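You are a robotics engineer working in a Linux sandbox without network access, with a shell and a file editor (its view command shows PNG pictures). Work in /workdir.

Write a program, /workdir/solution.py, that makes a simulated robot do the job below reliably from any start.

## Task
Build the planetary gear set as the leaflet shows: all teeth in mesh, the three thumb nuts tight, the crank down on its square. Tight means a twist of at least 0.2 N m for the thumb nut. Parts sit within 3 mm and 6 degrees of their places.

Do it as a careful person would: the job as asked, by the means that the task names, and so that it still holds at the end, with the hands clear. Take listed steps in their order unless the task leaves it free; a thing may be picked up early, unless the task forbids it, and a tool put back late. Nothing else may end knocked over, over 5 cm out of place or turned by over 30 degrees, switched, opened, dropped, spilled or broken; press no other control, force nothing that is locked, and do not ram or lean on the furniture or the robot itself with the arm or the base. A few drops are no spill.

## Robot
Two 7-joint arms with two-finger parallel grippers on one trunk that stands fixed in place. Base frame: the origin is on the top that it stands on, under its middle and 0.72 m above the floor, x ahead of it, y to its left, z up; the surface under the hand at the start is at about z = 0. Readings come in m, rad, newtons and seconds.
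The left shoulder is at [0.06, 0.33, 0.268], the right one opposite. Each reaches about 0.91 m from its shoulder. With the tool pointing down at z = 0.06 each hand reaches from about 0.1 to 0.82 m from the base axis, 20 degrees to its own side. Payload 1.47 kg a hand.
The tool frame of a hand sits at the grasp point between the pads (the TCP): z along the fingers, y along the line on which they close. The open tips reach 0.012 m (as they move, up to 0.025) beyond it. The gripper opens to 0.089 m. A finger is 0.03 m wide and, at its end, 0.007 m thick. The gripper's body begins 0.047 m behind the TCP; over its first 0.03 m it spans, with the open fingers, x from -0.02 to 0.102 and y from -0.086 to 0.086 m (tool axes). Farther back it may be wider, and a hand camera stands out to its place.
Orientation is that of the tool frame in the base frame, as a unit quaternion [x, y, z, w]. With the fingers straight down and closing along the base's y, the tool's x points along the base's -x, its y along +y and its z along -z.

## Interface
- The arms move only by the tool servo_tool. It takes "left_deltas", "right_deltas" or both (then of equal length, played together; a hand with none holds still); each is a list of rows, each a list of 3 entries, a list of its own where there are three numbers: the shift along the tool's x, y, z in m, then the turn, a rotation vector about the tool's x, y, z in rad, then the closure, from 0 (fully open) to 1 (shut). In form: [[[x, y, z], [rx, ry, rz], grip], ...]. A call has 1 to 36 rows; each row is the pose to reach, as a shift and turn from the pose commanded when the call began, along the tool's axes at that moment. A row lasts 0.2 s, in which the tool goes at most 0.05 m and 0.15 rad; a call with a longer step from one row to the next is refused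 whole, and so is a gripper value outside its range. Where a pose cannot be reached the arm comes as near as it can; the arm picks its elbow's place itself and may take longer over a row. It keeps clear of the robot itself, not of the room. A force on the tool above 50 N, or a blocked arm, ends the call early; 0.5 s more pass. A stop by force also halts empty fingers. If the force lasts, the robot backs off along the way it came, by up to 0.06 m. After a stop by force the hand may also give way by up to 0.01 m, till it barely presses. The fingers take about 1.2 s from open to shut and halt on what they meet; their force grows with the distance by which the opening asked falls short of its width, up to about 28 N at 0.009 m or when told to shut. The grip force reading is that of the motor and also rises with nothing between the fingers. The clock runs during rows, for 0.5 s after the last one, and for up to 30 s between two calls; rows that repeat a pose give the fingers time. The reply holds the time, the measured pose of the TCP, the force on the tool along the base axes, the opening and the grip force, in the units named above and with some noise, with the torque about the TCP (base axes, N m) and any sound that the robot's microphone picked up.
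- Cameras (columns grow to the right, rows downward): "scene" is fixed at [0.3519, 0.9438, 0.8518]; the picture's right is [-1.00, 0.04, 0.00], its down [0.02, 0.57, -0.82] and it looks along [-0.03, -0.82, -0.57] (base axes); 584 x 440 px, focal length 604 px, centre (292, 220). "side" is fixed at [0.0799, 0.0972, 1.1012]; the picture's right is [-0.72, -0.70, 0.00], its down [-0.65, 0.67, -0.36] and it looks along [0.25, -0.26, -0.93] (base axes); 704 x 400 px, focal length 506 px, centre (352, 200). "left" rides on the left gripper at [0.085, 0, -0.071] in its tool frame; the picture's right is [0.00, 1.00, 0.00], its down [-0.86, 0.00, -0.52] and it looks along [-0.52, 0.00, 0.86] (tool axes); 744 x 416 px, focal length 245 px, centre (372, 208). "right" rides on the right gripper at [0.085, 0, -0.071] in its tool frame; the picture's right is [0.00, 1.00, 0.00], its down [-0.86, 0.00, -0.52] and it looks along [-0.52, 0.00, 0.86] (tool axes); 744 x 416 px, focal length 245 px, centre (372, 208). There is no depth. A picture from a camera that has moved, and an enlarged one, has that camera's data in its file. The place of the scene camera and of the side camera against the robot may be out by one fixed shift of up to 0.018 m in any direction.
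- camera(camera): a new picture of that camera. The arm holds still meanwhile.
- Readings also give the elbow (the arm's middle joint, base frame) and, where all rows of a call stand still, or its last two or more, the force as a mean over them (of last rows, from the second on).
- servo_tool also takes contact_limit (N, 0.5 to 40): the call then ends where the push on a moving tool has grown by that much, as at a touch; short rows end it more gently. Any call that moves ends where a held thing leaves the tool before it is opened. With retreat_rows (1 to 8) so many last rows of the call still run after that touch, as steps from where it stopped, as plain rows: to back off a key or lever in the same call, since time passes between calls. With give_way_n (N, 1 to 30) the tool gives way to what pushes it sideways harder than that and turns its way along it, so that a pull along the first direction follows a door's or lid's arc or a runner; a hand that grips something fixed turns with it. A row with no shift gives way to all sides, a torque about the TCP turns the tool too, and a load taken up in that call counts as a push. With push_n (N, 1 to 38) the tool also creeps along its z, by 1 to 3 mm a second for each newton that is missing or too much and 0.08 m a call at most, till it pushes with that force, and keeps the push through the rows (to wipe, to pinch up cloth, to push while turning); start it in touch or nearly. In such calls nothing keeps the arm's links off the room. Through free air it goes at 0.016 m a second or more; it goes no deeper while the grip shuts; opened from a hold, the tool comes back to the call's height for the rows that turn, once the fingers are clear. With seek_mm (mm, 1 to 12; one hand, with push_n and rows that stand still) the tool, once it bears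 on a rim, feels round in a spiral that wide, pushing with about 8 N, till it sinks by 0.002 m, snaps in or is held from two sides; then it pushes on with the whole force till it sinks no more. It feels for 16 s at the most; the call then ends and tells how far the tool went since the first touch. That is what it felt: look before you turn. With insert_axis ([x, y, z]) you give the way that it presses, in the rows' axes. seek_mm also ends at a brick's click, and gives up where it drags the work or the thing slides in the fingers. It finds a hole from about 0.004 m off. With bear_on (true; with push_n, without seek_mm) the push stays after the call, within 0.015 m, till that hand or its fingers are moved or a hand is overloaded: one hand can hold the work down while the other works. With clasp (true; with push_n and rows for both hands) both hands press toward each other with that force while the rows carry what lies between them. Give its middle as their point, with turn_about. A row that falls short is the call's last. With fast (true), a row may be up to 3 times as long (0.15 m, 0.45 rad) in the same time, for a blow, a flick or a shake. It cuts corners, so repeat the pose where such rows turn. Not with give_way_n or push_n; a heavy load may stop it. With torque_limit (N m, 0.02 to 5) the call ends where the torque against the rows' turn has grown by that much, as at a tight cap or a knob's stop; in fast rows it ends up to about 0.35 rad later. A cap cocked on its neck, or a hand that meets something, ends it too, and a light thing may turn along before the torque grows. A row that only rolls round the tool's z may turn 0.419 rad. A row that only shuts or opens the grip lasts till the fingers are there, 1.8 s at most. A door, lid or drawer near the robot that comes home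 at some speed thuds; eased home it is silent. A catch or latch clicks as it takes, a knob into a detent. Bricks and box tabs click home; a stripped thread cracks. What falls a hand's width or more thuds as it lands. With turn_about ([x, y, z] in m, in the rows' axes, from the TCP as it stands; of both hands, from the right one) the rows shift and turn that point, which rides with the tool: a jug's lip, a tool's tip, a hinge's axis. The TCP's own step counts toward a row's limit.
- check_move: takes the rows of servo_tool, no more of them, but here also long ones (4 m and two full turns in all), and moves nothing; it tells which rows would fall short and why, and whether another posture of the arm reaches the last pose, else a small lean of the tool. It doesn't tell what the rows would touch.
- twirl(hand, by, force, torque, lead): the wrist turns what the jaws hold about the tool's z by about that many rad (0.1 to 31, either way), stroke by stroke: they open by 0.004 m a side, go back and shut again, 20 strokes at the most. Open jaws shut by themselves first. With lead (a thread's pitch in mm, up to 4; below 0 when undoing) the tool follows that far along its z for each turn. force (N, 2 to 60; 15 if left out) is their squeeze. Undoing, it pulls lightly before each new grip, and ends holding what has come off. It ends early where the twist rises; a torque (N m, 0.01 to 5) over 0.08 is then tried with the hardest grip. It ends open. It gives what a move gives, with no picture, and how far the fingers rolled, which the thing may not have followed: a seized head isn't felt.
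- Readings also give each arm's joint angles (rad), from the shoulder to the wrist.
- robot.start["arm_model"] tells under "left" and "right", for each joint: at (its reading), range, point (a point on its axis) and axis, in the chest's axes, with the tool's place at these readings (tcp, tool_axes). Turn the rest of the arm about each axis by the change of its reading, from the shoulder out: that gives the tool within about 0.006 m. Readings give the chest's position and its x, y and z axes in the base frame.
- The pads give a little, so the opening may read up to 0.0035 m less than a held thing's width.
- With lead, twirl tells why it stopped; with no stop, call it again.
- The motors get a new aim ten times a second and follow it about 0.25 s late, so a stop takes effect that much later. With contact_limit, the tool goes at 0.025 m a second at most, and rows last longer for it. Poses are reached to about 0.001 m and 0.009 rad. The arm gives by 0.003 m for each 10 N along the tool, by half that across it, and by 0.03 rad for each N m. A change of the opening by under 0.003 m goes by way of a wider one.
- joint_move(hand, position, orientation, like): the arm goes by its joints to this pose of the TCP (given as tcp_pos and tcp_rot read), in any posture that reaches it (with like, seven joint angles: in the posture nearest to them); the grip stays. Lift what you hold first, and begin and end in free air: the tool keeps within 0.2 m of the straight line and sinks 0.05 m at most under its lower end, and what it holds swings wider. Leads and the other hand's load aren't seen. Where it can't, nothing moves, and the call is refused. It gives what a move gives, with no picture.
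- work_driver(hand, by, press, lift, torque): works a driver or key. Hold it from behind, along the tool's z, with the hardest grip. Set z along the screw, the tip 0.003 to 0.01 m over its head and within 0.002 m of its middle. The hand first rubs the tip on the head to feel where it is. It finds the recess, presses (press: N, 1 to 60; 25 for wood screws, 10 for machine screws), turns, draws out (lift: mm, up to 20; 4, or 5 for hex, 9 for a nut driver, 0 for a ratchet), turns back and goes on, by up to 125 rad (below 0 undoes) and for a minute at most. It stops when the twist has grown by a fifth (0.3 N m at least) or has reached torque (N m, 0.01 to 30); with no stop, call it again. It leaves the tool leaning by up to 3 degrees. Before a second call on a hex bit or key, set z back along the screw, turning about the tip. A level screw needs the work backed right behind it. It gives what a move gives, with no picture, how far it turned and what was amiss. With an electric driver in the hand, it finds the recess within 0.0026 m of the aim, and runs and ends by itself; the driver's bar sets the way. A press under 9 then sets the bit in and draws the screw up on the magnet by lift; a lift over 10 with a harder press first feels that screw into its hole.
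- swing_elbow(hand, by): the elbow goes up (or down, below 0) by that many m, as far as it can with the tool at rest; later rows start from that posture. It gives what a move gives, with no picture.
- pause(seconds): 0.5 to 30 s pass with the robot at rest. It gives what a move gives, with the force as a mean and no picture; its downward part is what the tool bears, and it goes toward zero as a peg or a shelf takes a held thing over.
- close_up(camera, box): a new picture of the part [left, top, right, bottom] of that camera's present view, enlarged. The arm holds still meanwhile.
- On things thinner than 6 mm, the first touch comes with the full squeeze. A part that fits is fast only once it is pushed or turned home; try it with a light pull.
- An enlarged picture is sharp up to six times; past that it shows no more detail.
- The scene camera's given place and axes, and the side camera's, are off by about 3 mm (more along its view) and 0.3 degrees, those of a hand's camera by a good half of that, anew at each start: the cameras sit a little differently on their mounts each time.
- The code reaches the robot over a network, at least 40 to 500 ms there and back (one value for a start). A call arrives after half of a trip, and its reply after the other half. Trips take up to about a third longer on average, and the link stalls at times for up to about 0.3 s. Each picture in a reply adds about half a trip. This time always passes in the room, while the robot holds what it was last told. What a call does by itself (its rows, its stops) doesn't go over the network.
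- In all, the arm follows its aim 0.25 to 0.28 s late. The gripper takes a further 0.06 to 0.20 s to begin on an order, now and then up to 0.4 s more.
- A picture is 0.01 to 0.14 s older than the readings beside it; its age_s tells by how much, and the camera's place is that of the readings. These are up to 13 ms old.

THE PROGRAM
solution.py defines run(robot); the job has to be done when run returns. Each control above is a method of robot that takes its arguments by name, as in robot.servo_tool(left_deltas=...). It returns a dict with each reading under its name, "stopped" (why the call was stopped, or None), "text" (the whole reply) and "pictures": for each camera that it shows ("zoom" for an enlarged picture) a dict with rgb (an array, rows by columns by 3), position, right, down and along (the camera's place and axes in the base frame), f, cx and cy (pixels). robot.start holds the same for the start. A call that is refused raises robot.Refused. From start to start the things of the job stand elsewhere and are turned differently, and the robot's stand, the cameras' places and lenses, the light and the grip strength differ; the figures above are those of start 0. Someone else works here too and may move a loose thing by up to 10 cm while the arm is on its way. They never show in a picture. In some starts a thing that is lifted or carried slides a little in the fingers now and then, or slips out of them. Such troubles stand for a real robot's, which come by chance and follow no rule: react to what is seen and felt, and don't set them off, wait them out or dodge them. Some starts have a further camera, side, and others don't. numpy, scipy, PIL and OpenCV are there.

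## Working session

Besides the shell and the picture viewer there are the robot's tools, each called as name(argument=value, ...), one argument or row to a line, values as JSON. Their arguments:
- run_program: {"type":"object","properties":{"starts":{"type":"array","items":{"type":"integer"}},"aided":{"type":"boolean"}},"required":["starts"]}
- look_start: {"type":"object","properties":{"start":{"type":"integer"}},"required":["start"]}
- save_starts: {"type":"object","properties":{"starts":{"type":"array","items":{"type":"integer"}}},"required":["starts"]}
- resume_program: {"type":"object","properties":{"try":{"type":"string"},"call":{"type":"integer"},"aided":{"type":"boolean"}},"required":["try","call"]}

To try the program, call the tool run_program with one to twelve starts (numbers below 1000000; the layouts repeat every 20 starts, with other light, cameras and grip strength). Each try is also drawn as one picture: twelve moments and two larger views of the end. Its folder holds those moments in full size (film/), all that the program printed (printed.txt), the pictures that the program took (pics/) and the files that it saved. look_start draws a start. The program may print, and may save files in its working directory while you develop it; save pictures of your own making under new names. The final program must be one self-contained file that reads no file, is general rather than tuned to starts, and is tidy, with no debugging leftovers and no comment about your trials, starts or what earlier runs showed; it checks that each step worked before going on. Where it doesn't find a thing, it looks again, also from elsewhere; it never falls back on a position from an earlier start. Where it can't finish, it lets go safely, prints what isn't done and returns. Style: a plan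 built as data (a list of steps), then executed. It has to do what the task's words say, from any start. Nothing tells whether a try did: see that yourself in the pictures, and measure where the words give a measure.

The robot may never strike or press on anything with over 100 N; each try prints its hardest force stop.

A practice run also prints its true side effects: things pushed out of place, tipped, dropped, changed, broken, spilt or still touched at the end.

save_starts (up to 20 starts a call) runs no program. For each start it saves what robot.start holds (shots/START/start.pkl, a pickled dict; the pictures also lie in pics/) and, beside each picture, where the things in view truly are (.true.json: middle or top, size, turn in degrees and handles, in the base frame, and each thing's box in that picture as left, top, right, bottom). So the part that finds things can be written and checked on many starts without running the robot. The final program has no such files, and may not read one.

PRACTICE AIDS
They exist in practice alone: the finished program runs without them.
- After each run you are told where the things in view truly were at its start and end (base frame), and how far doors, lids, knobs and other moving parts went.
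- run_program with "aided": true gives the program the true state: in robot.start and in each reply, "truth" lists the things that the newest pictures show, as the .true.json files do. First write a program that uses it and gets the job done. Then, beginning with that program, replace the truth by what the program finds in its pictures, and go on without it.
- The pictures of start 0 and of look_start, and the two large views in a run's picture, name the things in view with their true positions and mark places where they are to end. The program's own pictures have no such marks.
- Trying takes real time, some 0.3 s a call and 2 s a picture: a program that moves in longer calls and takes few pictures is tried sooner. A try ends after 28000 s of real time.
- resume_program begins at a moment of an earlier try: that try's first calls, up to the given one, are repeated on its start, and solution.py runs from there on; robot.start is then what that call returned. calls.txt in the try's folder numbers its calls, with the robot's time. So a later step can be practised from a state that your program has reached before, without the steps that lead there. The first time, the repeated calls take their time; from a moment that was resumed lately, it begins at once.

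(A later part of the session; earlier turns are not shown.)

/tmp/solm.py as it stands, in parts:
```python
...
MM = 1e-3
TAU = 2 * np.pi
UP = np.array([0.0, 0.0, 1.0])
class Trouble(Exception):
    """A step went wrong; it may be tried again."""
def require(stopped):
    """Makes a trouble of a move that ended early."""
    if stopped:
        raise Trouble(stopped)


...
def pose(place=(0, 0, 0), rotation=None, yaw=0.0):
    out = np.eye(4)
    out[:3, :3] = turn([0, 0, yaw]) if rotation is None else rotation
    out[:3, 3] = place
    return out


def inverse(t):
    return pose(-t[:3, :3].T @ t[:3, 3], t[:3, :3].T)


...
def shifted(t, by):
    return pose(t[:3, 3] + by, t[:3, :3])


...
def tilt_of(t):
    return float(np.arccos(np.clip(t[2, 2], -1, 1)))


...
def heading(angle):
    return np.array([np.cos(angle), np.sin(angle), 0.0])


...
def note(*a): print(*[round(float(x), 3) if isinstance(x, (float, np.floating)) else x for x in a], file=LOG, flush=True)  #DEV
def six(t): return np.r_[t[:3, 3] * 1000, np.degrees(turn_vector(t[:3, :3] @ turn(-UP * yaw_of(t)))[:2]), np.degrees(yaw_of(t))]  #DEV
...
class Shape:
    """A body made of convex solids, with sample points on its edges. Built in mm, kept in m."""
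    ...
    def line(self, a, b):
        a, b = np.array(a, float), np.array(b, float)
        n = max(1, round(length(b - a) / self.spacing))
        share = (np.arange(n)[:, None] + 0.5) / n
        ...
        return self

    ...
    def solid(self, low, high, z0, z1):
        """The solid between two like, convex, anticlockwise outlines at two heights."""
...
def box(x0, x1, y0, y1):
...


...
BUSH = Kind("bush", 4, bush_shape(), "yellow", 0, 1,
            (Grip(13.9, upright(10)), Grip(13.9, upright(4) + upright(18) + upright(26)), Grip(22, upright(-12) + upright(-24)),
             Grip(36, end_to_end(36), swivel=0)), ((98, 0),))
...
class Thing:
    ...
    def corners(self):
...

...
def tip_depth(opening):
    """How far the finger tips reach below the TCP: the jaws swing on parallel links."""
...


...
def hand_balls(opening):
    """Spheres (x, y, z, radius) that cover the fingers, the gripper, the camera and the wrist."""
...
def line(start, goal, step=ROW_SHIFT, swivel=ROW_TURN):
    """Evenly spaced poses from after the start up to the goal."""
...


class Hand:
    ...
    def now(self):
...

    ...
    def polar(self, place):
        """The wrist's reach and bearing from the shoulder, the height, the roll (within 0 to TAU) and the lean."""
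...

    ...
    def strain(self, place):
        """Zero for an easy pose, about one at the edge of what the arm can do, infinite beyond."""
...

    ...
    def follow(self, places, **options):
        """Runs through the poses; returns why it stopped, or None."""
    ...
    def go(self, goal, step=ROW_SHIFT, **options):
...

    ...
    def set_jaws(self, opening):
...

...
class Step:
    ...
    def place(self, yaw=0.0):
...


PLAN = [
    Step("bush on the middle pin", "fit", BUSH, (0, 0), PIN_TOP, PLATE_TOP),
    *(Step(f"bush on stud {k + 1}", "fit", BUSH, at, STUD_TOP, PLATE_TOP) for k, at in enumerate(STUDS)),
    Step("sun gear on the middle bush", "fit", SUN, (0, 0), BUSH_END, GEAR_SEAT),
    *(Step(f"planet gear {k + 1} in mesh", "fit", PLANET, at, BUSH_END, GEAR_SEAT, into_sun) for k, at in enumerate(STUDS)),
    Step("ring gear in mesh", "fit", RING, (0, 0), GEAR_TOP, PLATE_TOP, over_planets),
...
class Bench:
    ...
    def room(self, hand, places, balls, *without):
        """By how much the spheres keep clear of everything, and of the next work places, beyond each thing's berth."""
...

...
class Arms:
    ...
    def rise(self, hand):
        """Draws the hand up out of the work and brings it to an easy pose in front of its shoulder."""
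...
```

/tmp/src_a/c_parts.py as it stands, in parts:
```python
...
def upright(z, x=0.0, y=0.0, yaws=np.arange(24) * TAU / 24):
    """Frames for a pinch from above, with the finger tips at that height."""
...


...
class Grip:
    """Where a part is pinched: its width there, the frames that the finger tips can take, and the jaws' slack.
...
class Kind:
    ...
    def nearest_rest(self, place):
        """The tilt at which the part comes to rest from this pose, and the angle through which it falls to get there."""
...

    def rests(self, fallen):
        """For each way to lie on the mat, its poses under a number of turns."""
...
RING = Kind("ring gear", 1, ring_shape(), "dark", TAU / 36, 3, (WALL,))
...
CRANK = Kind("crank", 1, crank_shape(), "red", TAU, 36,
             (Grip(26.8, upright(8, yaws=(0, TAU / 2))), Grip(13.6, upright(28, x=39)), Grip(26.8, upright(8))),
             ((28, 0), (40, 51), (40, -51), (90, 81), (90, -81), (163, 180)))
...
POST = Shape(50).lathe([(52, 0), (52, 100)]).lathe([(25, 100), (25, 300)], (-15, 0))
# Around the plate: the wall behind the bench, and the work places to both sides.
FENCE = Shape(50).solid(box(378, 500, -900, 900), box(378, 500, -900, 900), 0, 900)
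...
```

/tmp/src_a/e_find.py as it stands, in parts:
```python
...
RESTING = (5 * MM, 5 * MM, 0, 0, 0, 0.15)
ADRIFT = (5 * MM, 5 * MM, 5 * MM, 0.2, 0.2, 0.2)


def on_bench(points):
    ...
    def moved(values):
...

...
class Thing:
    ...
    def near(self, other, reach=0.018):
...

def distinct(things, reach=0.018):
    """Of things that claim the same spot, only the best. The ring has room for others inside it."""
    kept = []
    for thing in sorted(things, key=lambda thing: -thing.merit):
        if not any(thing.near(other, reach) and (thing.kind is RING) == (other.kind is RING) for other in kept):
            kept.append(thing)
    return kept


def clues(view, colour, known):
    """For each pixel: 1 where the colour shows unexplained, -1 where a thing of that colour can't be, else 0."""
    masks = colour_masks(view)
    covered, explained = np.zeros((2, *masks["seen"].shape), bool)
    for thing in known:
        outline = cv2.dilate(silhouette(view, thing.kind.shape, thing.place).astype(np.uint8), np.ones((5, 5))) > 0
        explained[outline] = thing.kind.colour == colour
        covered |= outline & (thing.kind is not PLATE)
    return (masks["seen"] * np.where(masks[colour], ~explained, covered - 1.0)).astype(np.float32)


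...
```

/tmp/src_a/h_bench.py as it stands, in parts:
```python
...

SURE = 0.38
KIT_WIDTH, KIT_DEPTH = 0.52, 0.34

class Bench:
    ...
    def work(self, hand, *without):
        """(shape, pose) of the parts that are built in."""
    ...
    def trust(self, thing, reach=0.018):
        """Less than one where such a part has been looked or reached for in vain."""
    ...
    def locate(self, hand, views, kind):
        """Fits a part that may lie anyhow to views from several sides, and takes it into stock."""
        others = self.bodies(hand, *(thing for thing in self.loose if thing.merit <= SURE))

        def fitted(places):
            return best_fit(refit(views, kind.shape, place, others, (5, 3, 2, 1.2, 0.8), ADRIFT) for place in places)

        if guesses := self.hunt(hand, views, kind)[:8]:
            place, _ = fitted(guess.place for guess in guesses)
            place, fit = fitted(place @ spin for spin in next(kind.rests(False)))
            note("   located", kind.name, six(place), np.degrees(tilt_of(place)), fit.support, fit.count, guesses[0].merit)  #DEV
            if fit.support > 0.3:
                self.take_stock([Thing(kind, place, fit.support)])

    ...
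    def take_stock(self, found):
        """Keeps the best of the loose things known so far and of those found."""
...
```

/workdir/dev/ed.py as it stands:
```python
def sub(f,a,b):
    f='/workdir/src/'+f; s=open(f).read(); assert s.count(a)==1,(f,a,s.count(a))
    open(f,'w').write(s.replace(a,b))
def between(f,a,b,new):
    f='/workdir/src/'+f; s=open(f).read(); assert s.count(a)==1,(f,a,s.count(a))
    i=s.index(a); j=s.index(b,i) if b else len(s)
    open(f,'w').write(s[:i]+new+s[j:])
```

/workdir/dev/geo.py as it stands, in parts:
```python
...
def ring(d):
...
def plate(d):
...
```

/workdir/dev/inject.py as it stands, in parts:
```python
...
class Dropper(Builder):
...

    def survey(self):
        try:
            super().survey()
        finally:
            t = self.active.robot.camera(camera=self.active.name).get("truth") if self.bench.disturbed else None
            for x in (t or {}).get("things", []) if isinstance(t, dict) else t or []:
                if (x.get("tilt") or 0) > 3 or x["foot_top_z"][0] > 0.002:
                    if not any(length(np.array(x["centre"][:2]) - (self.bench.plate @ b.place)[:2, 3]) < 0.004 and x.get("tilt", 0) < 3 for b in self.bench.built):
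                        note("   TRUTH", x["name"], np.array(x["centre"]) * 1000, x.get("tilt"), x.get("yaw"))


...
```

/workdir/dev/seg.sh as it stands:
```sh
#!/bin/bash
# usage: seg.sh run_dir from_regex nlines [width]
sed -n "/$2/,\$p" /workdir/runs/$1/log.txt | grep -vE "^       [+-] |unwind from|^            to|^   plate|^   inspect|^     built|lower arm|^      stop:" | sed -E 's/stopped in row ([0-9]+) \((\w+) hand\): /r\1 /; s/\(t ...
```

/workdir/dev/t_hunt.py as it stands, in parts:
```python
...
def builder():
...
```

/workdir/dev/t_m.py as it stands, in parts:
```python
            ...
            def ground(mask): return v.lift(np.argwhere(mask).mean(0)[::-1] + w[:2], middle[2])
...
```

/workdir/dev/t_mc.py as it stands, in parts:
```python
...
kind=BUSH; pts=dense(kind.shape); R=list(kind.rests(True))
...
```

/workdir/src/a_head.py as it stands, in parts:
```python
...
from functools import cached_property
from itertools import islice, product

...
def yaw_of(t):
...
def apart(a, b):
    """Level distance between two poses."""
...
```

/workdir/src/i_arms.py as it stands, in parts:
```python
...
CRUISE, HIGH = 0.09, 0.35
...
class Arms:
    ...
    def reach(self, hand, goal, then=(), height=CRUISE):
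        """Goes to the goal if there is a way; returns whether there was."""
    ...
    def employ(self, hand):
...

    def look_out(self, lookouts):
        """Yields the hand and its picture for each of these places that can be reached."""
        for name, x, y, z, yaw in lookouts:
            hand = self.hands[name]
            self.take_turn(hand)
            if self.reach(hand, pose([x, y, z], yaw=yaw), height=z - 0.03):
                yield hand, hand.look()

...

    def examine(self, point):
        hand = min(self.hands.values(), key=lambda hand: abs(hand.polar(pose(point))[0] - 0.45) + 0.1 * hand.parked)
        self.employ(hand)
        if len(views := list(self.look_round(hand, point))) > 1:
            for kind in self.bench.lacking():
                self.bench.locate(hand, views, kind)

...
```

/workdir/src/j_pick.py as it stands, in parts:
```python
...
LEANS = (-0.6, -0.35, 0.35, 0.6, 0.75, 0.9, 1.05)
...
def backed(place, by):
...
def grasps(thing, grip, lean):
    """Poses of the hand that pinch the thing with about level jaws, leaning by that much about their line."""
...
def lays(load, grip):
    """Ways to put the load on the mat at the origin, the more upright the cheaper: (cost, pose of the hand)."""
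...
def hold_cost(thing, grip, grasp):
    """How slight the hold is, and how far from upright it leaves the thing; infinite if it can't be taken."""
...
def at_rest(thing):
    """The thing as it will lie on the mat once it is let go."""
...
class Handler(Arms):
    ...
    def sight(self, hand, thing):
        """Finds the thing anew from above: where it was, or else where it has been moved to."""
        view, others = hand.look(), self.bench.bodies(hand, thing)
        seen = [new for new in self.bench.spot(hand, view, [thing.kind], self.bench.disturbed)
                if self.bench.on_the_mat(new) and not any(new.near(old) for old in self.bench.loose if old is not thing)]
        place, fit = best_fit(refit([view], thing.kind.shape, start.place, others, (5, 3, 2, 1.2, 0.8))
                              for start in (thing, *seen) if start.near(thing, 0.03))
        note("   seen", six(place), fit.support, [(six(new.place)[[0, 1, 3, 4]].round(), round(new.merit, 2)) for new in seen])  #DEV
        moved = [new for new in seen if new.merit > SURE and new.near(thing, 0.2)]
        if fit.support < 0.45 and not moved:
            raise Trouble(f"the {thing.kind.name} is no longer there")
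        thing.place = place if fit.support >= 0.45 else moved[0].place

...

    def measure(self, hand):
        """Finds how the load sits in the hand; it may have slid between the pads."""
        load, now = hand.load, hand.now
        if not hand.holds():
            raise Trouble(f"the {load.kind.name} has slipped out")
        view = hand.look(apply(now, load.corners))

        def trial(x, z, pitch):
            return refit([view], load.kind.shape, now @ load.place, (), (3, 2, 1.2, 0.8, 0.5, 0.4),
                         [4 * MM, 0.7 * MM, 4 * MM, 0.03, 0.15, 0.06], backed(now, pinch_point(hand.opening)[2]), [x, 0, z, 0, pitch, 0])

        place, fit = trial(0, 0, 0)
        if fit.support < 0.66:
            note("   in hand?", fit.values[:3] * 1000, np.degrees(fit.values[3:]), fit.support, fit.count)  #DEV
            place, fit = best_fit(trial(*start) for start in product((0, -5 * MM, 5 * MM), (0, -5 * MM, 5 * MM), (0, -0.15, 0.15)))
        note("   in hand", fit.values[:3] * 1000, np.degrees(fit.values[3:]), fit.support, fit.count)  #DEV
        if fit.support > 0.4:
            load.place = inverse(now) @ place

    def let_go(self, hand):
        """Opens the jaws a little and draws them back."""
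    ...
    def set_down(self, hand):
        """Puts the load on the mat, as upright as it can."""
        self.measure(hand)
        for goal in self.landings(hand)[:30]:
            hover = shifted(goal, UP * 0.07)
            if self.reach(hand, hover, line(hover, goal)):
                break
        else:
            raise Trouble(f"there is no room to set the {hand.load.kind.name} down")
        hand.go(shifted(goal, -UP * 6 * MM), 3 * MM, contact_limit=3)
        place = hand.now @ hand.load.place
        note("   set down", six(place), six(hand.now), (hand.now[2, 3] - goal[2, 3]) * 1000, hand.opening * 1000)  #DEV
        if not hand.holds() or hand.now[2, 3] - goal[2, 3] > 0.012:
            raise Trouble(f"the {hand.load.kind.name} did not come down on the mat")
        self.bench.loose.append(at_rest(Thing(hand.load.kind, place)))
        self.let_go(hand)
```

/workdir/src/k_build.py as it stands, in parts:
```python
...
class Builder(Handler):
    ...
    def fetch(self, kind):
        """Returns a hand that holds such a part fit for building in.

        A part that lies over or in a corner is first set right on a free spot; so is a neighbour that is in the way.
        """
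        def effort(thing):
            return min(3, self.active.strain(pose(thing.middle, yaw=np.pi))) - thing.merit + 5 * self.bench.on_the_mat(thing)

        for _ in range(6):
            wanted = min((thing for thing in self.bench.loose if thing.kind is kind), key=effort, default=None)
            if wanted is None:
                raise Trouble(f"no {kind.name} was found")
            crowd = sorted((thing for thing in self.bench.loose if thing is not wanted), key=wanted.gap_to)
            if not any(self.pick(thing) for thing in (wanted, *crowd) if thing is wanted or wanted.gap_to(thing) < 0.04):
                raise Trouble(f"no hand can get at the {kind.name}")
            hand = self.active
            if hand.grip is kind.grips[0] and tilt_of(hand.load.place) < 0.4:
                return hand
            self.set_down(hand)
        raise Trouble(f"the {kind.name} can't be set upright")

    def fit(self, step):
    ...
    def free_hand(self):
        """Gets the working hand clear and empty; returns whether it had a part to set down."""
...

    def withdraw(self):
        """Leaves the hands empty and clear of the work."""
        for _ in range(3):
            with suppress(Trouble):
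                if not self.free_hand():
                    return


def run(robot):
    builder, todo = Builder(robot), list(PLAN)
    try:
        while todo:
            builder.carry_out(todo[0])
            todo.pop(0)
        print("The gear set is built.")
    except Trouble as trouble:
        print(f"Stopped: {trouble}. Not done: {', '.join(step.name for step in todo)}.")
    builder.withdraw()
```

```bash
cd /workdir && dev/seg.sh 021_start1 "STEP bush on stud 3" 60 150 | grep -v "^ check" | sed -n 9,48p; echo; dev/seg.sh 021_start5 "STEP bush on stud 3" 150 150 | grep -v "^ check" | sed -n '/DROPPED/,$p' | head -32;  ./py - <<'E'
import json,glob
import numpy as np
out=set()
for s in range(20):
    for f in glob.glob(f'/workdir/shots/{s}/pics/*.true.json'):
        t=json.load(open(f)); t=t['things'] if isinstance(t,dict) else t
        for x in t:
            if 'tray' in x['name']: out.add((s,str(x['centre']),str(x.get('size'))))
print(sorted(out))
E
```

```text
 located bush [227.2 -41.9 25.4 10.0 -129.3 -38.] 129.7 0.3 128 0.564
 stock ['bush']
 guess bush [285.3 345.9 43.0 44.7 4.1 125.3] 1.5
 located bush [276.4 354.0 2.6 -17.9 12.6 126.3] 21.9 0.1 819 1.937
 guess bush [223.4 -46.4 35.8 24.4 -164.3 164.5] 1.13
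 located bush [218.6 -39.2 -3.3 21.7 -5.5 -121.2] 22.4 0.2 455 1.381
 stock ['bush']
 located bush [207.3 -34.7 4.2 33.7 39.2 12.4] 51.7 0.5 58 0.915
 stock ['thumb nut']
 guess thumb nut [221.8 -31.5 14.2 85.7 -34.2 -158.5] 4.296
 located thumb nut [222.9 -28.9 15.9 98.1 -30.3 -20.5] 102.7 0.3 528 2.06
 stock ['thumb nut']
 guess thumb nut [445.9 -281.5 11.4 43.0 36.3 -148.8] 2.094
 located thumb nut [438.8 -292.7 9. -51.8 95.8 -9.6] 108.9 0.1 81 1.026
 guess thumb nut [-19.2 -500.3 35.7 16.3 1.3 141.5] 1.224
 TRUTH flanged bush [110. 185. 9.] 98 101.0
 TRUTH thumb nut [217. -40. 13.] 90 -18.0
 approach right [222.6 -48.0 32.5 13.3 14.9 139.8] 1.2 13.9 18 [1]
 seen [207.6 -35.2 4.2 34.4 38.6 11.3] 0.3 []
TROUBLE the bush is no longer there 945.2 [243.7 -67. 105.5 13.3 14.6 139.8] 31.4
 stock ['bush', 'thumb nut']
 located thumb nut [446.3 -278.2 7.1 47.4 31.1 -142.9] 56.7 0.3 146 1.128
 stock ['bush', 'thumb nut']
 guess bush [281.7 343.4 49.2 48.0 7.8 21.9] 1.174
 located bush [276.7 375.3 0.5 -7.3 -1.2 -154.3] 7.4 0.1 824 1.893
 guess thumb nut [2.0 -254.4 55.4 -3.7 -38.5 39.8] 1.0
 guess thumb nut [101.4 -317.9 108.6 0.4 134.0 55.5] 0.913

DROPPED thing bush [215.2 18.5] 0.0
TROUBLE dropped 1584.5 [215.1 19.6 131.1 0.0 0.1 -94.7] 0.0
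 stock ['bridge', 'thumb nut']
 located bridge [414.1 -306.1 0.7 0.3 -0.4 56.2] 0.5 0.7 1175 1.34
 stock ['thumb nut']
 located thumb nut [415.9 -299.8 12.4 64.4 -3.5 -30.6] 64.5 0.3 231 1.112
 stock ['thumb nut']
 guess thumb nut [417.5 -301.9 9.6 37.7 -38.5 131.3] 1.83
 located thumb nut [415.5 -302.3 5.5 24.7 -13.1 -179.1] 28.0 0.2 412 1.493
 guess thumb nut [-12.2 -251.9 38.6 6.1 -50.9 43.6] 0.962
 guess thumb nut [109.7 -308.5 85.0 50.3 -37.4 34.8] 0.925
 stock ['thumb nut']
 located thumb nut [415.3 -301.1 4.1 56.8 -22.0 -134.5] 60.9 0.6 52 0.997
 stock ['thumb nut']
 guess thumb nut [417.3 -303.4 8.6 29.8 -36.1 -18.4] 4.636
 located thumb nut [413.4 -302.4 20.2 142.9 -15.1 74.0] 143.7 0.2 350 1.45
 guess thumb nut [-2.8 -321.5 82.9 -47.4 -22.4 125.8] 1.558
[(1, '[0.391, 0.335, 0.018]', '[0.12, 0.11, 0.035]'), (2, '[0.341, 0.485, 0.018]', '[0.12, 0.11, 0.035]'), (3, '[0.391, 0.435, 0.018]', '[0.12, 0.11, 0.035]'), (5, '[0.391, 0.335, 0.018]', '[0.12, 0.11, 0.035]'), (6, '[0.391, 0.435, 0.018]', '[0.12, 0.11, 0.035]'), (8, '[0.391, 0.485, 0.018]', '[0.12, 0.11, 0.035]'), (14, '[0.341, 0.485, 0.018]', '[0.12, 0.11, 0.035]'), (17, '[0.391, 0.335, 0.018]', '[0.12, 0.11, 0.035]')]
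```

```bash
cd /workdir && dev/seg.sh 021_start5 "DROPPED thing bush .215" 100 150 | grep -v "^ check\|guess" | sed -n '14,60p'; sed -n '/DROPPED thing bush .215/,$p' runs/021_start5/log.txt | grep "bush" | grep "^       [+-]" | sort | uniq -c | sort -rn | head -12
```

```text
 approach left [202.9 11.6 35.3 0. 0. 120.] 0.1 13.9 18 [0]
 seen [214.1 20.7 11.5 -93.5 -29.1 107.2] 0.5 [(([214., 21., -94., -29.]), (0.32))]
 approach right [206.3 45.7 30.9 -19.1 -5.9 -72.7] 4.0 13.9 18 [1]
 seen [216.2 15.4 0. 0. 0. -0.] 0.2 [(([225., -8., 0., 0.]), (0.24)), (([217., 14., 0., 0.]), (0.19))]
TROUBLE the bush is no longer there 1841.2 [196.7 70.8 103. -19.2 -6.3 -72.4] 32.0
 stock ['bridge', 'thumb nut']
 located bridge [407.7 -300.3 25.2 -26.2 -32.9 178.1] 42.0 0.2 1048 0.879
 located bridge [414.0 -305.9 0.4 -0. -0.4 56.0] 0.4 0.8 1068 1.354
 stock ['thumb nut']
 located thumb nut [414.8 -299.1 15.0 56.3 -13.4 -32.6] 57.9 0.3 235 1.106
 stock ['thumb nut']
 located thumb nut [413.8 -304.1 1.9 19.5 -7.0 177.7] 20.7 0.2 322 1.497
 stock ['thumb nut']
 located thumb nut [414.0 -277.9 11.3 52.6 1.0 75.1] 52.6 0.4 375 0.948
 stock []
 TRUTH flanged bush [215. 19. 40.] 0 -159.0
 approach right [202.8 11.7 35.3 0. 0. -120.] 0.1 13.9 18 [0]
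 seen [215.5 18.0 11.5 88.1 -42.7 -115.8] 0.5 [(([216., 18., 87., -44.]), (0.19))]
 close [214.9 17.6 11.5 92.2 -33.2 -109.8] [1.1 -1.1 106.1] 0.3 216
 approach left [204.0 -5.5 30.9 18.0 -8.7 64.1] 4.1 13.9 18 [1]
 seen [214.5 16.1 11.5 88.8 -41.3 -114.9] 0.1 [(([226., 44., 0., 0.]), (0.24))]
      5        + bush [214.89  18.8   21.11   0.16   0.07  35.95] 0.789
      3        + bush [208.3   29.26  -0.     0.     0.     0.  ] 0.383
      3        + bush [207.86  29.64   0.     0.     0.     0.  ] 0.576
      2        - bush [281.99 370.12   0.     0.     0.     0.  ] 0.268
      2        - bush [ 276.49 -304.      0.      0.      0.      0.  ] 0.275
      2        + bush [202.93  11.67   0.     0.     0.    -0.  ] 0.599
      2        + bush [202.86  11.73  -0.     0.     0.    -0.  ] 0.584
      1        - bush [208.3   29.26  -0.     0.     0.     0.  ] 0.383
      1        - bush [207.86  29.64   0.     0.     0.     0.  ] 0.576
      1        - bush [190.58  51.97  -0.     0.     0.    -0.  ] 0.449
      1        - bush [190.4   52.59  -0.     0.     0.    -0.  ] 0.453
      1        - bush [189.72  52.72  -0.     0.     0.    -0.  ] 0.453
```

```bash
cd /workdir && cat > /tmp/e.py <<'E'
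from ed import *
between("c_parts.py", "# Around the plate: the wall", None, '''# Around the plate: the wall behind the bench, the work places to both sides, and the left one's parts and tray.
FENCE = Shape(50)
for *sides, top in ((378, 500, -900, 900, 900), (-500, 500, -900, -580, 160), (-500, 500, 580, 900, 160),
                    (-500, 500, 480, 580, 40), (-75, 45, 410, 480, 40)):
    FENCE.solid(box(*sides), box(*sides), 0, top)


''')
between("e_find.py", "def distinct(things, reach=0.018):", "def clues(", '''def distinct(things, reach=0.018):
    """Of things that claim the same spot, only the best. Parts may lie on one another, and inside the ring."""
    def rivals(thing, better):
        alike = thing.kind.colour == better.kind.colour or thing.merit <= SURE
        return alike and thing.near(better, reach) and (thing.kind is RING) == (better.kind is RING)

    kept = []
    for thing in sorted(things, key=lambda thing: -thing.merit):
        if not any(rivals(thing, better) for better in kept):
            kept.append(thing)
    return kept


''')
sub("e_find.py", "ADRIFT = (5 * MM, 5 * MM, 5 * MM, 0.2, 0.2, 0.2)\n", "ADRIFT = (5 * MM, 5 * MM, 5 * MM, 0.2, 0.2, 0.2)\nSURE = 0.38\n")
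sub("h_bench.py", "SURE = 0.38\n", "")
sub("h_bench.py", '''            if fit.support > 0.3:
                self.take_stock([Thing(kind, place, fit.support)])''', '''            if fit.support > 0.3 and fit.support * fit.count > 110:
                self.take_stock([Thing(kind, place, (fit.support + 0.1) * max(0.5, self.trust(Thing(kind, place))))])''')
sub("j_pick.py", '''        if fit.support < 0.45 and not moved:
            raise Trouble(f"the {thing.kind.name} is no longer there")
        thing.place = place if fit.support >= 0.45 else moved[0].place''', '''        if fit.support < 0.35 and not moved:
            raise Trouble(f"the {thing.kind.name} is no longer there")
        thing.place = moved[0].place if moved and fit.support < 0.45 else place''')
sub("j_pick.py", '''        self.bench.loose.append(at_rest(Thing(hand.load.kind, place)))
        self.let_go(hand)
''', '''        self.bench.loose.append(at_rest(Thing(hand.load.kind, place)))
        self.let_go(hand)
        self.rise(hand)
''')
between("k_build.py", "    def withdraw(self):", "def run(robot):", '''    def withdraw(self):
        """Leaves the hands empty and clear of the work. A part for which there is no room is lowered where it is."""
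        hand = self.active
        for _ in range(3):
            with suppress(Trouble):
                self.free_hand()
                return
        with suppress(Trouble):
            if hand.load:
                hand.go(shifted(hand.now, -UP * hand.now[2, 3]), 4 * MM, contact_limit=3)
                self.let_go(hand)
            self.rise(hand)


''')
E
./py /tmp/e.py; cat > dev/t_crank.py <<'E'
from t_hunt import *
th=Thing(CRANK,shifted(list(CRANK.rests(True))[6][0],[0.27,0.06,0]))
for gi,grip in enumerate(CRANK.grips):
  for lean in (0,)+LEANS:
    best=None
    for g in grasps(th,grip,lean):
        c=hold_cost(th,grip,g); L=lays(Thing(CRANK,inverse(g)@th.place),grip)
        for lc,h in L:
            r,f=CRANK.nearest_rest(h@inverse(g)@th.place)
            if r<2 and (best is None or lc<best[1]): best=(round(c,2),round(lc,2),round(np.degrees(r)),round(f,2),round(np.degrees(tilt_of(h))))
    print(gi,lean,best)
E
cd /tmp && /workdir/py /workdir/dev/t_crank.py
```

```text
0 0 None
0 -0.6 None
0 -0.35 None
0 0.35 None
0 0.6 None
0 0.75 None
0 0.9 None
0 1.05 None
1 0 None
1 -0.6 (inf, np.float64(9.4), 90, np.float64(0.3), 49)
1 -0.35 (inf, np.float64(9.89), 90, np.float64(0.3), 63)
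1 0.35 None
1 0.6 (inf, np.float64(9.57), 90, np.float64(0.34), 43)
1 0.75 (inf, np.float64(9.16), 90, np.float64(0.29), 43)
1 0.9 (inf, np.float64(8.96), 90, np.float64(0.29), 34)
1 1.05 (inf, np.float64(8.8), 90, np.float64(0.29), 26)
2 0 None
2 -0.6 (inf, np.float64(8.31), 90, np.float64(0.16), 49)
2 -0.35 (inf, np.float64(8.8), 90, np.float64(0.16), 63)
2 0.35 (inf, np.float64(10.61), 90, np.float64(0.46), 46)
2 0.6 (inf, np.float64(8.94), 90, np.float64(0.26), 43)
2 0.75 (inf, np.float64(8.08), 90, np.float64(0.16), 40)
2 0.9 (inf, np.float64(7.55), 90, np.float64(0.11), 34)
2 1.05 (inf, np.float64(7.06), 90, np.float64(0.07), 29)
```

```bash
cd /workdir && ./py - <<'E'
from ed import *
sub("c_parts.py","Grip(26.8, upright(8))),","Grip(26.8, upright(8) + upright(-11))),")
E
sed -i 's/if r<2 and (best is None or lc<best\[1\])/if r<2 and c<99 and (best is None or lc<best[1])/' dev/t_crank.py; cd /tmp && /workdir/py /workdir/dev/t_crank.py | grep -v None; sed 's/^for kind,ri in .*/for kind,ri in ((CRANK,6),(CRANK,1),(CRANK,2),(CRANK,5)):/' /workdir/dev/t_land.py > /workdir/dev/t_land2.py; /workdir/py /workdir/dev/t_land2.py | grep -v "^ " | cut -c1-200
```

```text
2 -0.6 (np.float64(9.66), np.float64(8.0), 90, np.float64(0.11), 52)
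2 0.6 (np.float64(10.28), np.float64(8.62), 90, np.float64(0.21), 46)
2 0.75 (np.float64(9.05), np.float64(7.76), 90, np.float64(0.11), 43)
2 0.9 (np.float64(8.5), np.float64(7.23), 90, np.float64(0.07), 37)
2 1.05 (np.float64(9.92), np.float64(8.55), 90, np.float64(0.24), 34)
crank 6 left [(38, [206.0, -175.0], 98, 1.9, 2.9), (0, [201.0, 20.0], 90, 0.4, 4.2), (60, [226.0, 19.0], 1, 0.5, 1.6)]
crank 6 right [(38, [206.0, 144.0], 103, 2.0, 3.2), (52, [226.0, 60.0], 1, 0.4, 1.9)]
crank 1 left [(0, [206.0, -200.0], 1, 1.3, 1.6)]
crank 1 right [(0, [226.0, 60.0], 1, 1.4, 2.4)]
crank 2 left [(1, [226.0, -180.0], 0, 1.2, 1.6)]
crank 2 right [(1, [226.0, 60.0], 0, 1.1, 1.7)]
crank 5 left [(0, [201.0, 20.0], 90, 0.6, 4.2), (60, [226.0, 19.0], 1, 0.5, 1.7)]
crank 5 right [(0, [324.0, -472.0], 90, 0.5, 6.2), (52, [226.0, 60.0], 1, 0.5, 2.0)]
```

```bash
cd /workdir && cat dev/t_mc.py && cat > /tmp/e.py <<'E'
from ed import *
sub("j_pick.py", "    def measure(self, hand):", '''    def shoves(self, hand, thing):
        """Strokes (start, end) of the shut fingers that push the thing along between its neighbours, the roomiest first."""
        balls, body, found = hand_balls(0), np.c_[thing.corners + UP * 4 * MM, np.zeros(len(thing.corners))][::5], []
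        height = thing.corners[:, 2].min() + 4 * MM + tip_depth(0)
        for way, side in product(np.arange(36) * TAU / 36, range(4)):
            ahead = heading(way)
            behind = ((thing.corners - thing.middle) @ ahead).min() - (0.012 if side % 2 else 0.02)
            start = pose(thing.middle * [1, 1, 0] + ahead * behind + UP * height, yaw=way + side * TAU / 4)
            end = shifted(start, ahead * 0.04)
            if hand.strain(start) + hand.strain(end) < np.inf:
                fingers = self.bench.room(hand, [backed(start, 0.03), start, *line(start, end, 0.005)], balls, thing)
                part = self.bench.room(hand, line(pose(), pose(ahead * 0.035), 0.005), body, thing)
                if fingers > 0:
                    found.append((min(fingers, 0.005) + 2 * min(part, 0.0), start, end))
        return [(start, end) for _, start, end in sorted(found, key=lambda stroke: -stroke[0])]

    def shove(self, thing):
        """Pushes a part that can't be gripped where it lies gently towards open ground."""
        hand = self.employ_at(thing.middle)
        hand.set_jaws(0)
        for start, end in self.shoves(hand, thing)[:20]:
            hover = shifted(start, UP * CRUISE)
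            if self.reach(hand, hover, [start, end]):
                require(hand.go(start, 5 * MM, contact_limit=4))
                hand.go(end, 4 * MM, contact_limit=4)
                note("   shoved", six(start), six(end), six(hand.now))  #DEV
                require(hand.follow([shifted(hand.now, (start - end)[:3, 3] / 10), shifted(hand.now, UP * CRUISE)]))
                return

    def measure(self, hand):''')
sub("i_arms.py", '''    def examine(self, point):
        hand = min(self.hands.values(), key=lambda hand: abs(hand.polar(pose(point))[0] - 0.45) + 0.1 * hand.parked)
        self.employ(hand)
''', '''    def examine(self, point):
        hand = self.employ_at(point)
''')
sub("i_arms.py", '''    def look_out(self, lookouts):''', '''    def employ_at(self, point):
        hand = min(self.hands.values(), key=lambda hand: abs(hand.polar(pose(point))[0] - 0.45) + 0.1 * hand.parked)
        self.employ(hand)
        return hand

    def look_out(self, lookouts):''')
sub("k_build.py", '''                raise Trouble(f"no hand can get at the {kind.name}")''', '''                self.shove(wanted)
                raise Trouble(f"no hand could get at the {kind.name}")''')
E
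./py /tmp/e.py
```

```text
from t_hunt import *
import collections
b=builder(); be=b.bench; be.plate=pose([0.406,-0.04,0]); be.leaflets=[pose([0.57,-0.04,0])]
rng=np.random.default_rng(1)
def dense(shape):
    p=rng.uniform(shape.vertices.min(0),shape.vertices.max(0),(4000,3)); return np.vstack([p[shape.gap(p)<0][:300],shape.vertices[::2]])
kind=BUSH; pts=dense(kind.shape); R=list(kind.rests(True))
for n in (0,1,3):
  be.built=[Thing(s.kind,s.place()) for s in PLAN[:n]]
  for ri in (0,1):
    c=collections.Counter(); bad=[]
    while sum(c.values())<30:
        rest=pose(yaw=rng.uniform(0,TAU))@R[ri][0]
        xy=rng.normal(0,0.035,2); place=shifted(rest,be.plate[:3,3]+[*xy,0.01]-apply(rest,kind.shape.middle)*[1,1,0])
        be.loose=[]
        if min(s.gap(apply(inverse(p)@place,pts)).min() for s,p in be.bodies(b.active))<0: continue
        th=Thing(kind,place); be.loose=[th]; tier='none'
        for k,(grips,leans) in enumerate(ways_to_grip(th)):
            if any(b.choices(h,th,grips,leans) for h in b.hands.values()): tier=k; break
        c[tier]+=1
        if tier=='none': bad.append(six(inverse(be.plate)@place)[[0,1,5]].round().tolist())
    print(n,ri,dict(c),bad)
```

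```bash
cd /workdir && sed -e "s/if tier=='none': bad.append(.*/if tier=='none': t=time.time(); S=b.shoves(b.active,th); bad.append((six(inverse(be.plate)@place)[[0,1,5]].round().tolist(),len(S),S and ((S[0][1]-S[0][0])[:2,3]*1000).round().tolist(), round(time.time()-t,1)))/" -e 's/for ri in (0,1)/for ri in (1,)/; s/<30:/<40:/' dev/t_mc.py > dev/t_mc3.py; cd /tmp; time /workdir/py /workdir/dev/t_mc3.py
```

```text
0 1 {0: 40} []
1 1 {0: 37, 'none': 1, 1: 2} [([-43.0, -36.0, 50.0], 0, [], 0.5)]
3 1 {0: 36, 'none': 2, 1: 2} [([-16.0, 12.0, 4.0], 0, [], 0.6), ([15.0, 15.0, 159.0], 0, [], 0.6)]
real	1m52.079s
user	1m52.246s
sys	0m0.068s
```

```bash
cd /workdir && cat > /tmp/e.py <<'E'
from ed import *
between("j_pick.py", "    def shoves(self, hand, thing):", "    def shove(self, thing):", '''    def shoves(self, hand, thing):
        """Strokes (start, end) of the shut fingers that push the thing along between its neighbours, the best first."""
        balls, body, found = hand_balls(0), np.c_[thing.corners + UP * 4 * MM, np.zeros(len(thing.corners))][::5], []
        over = thing.middle * [1, 1, 0] + UP * (thing.corners[:, 2].min() + 4 * MM + tip_depth(0))
        for way, side, aside in product(np.arange(24) * TAU / 24, range(4), (-0.012, 0, 0.012)):
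            ahead = heading(way)
            behind = ((thing.corners - thing.middle) @ ahead).min() - (0.012 if side % 2 else 0.018)
            start = pose(over + ahead * behind + heading(way + TAU / 4) * aside, yaw=way + side * TAU / 4)
            if hand.strain(start) < np.inf:
                path = [backed(start, 0.03), *(shifted(start, ahead * by) for by in np.arange(0, 0.046, 0.005))]
                clear = list(takewhile(lambda place: self.bench.room(hand, [place], balls, thing) > -MM, path))
                if len(clear) > 5:
                    squeeze = -min(0.0, self.bench.room(hand, line(pose(), pose(ahead * 0.02), 0.005), body, thing))
                    found.append((4 * squeeze + abs(aside) / 2 - apart(start, clear[-1]), start, clear[-1]))
        return [(start, end) for _, start, end in sorted(found, key=lambda stroke: stroke[0])]

''')
sub("a_head.py","islice, product","islice, product, takewhile")
E
./py /tmp/e.py; cat > dev/t_mc4.py <<'E'
from t_hunt import *
b=builder(); be=b.bench; be.plate=pose([0.406,-0.04,0]); be.leaflets=[pose([0.57,-0.04,0])]
R=list(BUSH.rests(True))
for n,x,y,yaw in ((1,-43,-36,50),(3,-16,12,4),(3,15,15,159)):
    be.built=[Thing(s.kind,s.place()) for s in PLAN[:n]]
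    r=R[1][0]; r=pose(yaw=np.radians(yaw)-yaw_of(r))@r
    th=Thing(BUSH,shifted(r,be.plate[:3,3]+[x/1000,y/1000,0.01])); be.loose=[th]; t=time.time()
    S=b.shoves(b.active,th); print(((th.middle-be.plate[:3,3])*1000).round(),len(S),round(time.time()-t,1))
    for s,e in S[:3]: print('   ',six(inverse(be.plate)@s)[[0,1,5]],six(inverse(be.plate)@e)[:2])
E
cd /tmp; /workdir/py /workdir/dev/t_mc4.py
```

```text
[-32. -22.  19.] 74 1.0
    [-51.71 -51.09 165.  ] [-40.06  -7.62]
    [-51.71 -51.09 -15.  ] [-40.06  -7.62]
    [-35.29  10.21 -15.  ] [-46.93 -33.26]
[ 2. 13. 19.] 15 0.6
    [ 32.25  25.24 -90.  ] [12.25 25.24]
    [32.25 25.24 90.  ] [12.25 25.24]
    [  4.94  47.43 -75.  ] [10.12 28.11]
[-2. 21. 19.] 43 0.7
    [ 3.05 50.57 15.  ] [ 9.52 26.42]
    [   3.05   50.57 -165.  ] [ 9.52 26.42]
    [ 10.45  51.44 -90.  ] [10.45 26.44]
```

```bash
cd /workdir && ./py - <<'E'
s=open('dev/inject.py').read()
s=s.replace('''    def survey(self):''','''    forced = 0
    def pick(self, thing):
        if FORCE_SHOVE and not self.forced and thing.kind is BUSH and not thing.upright and apart(thing.place, self.bench.plate) < 0.07:
            self.forced = 1
            return False
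        return super().pick(thing)

    def survey(self):''')
open('dev/inject.py','w').write(s)
E
cat > /tmp/scen.py <<'E'
SALT, FORCE_SHOVE = 4, True
def scenario(d):
    modes = ["mat", "plate", "edge", "thing"]
    steps = [int(d.choice([4, 5, 6, 7, 7])), int(d.choice([8, 9, 10, 12, 14, 16, 16]))]
    return {int(d.integers(1, 4)): "plate"} | {k: str(d.choice(modes, p=[0.35, 0.35, 0.2, 0.1])) for k in steps}, steps[1] + 1
E
cat src/*.py dev/inject.py /tmp/scen.py > solution.py; ./py -c "import solution"
```

```text
(no output)
```

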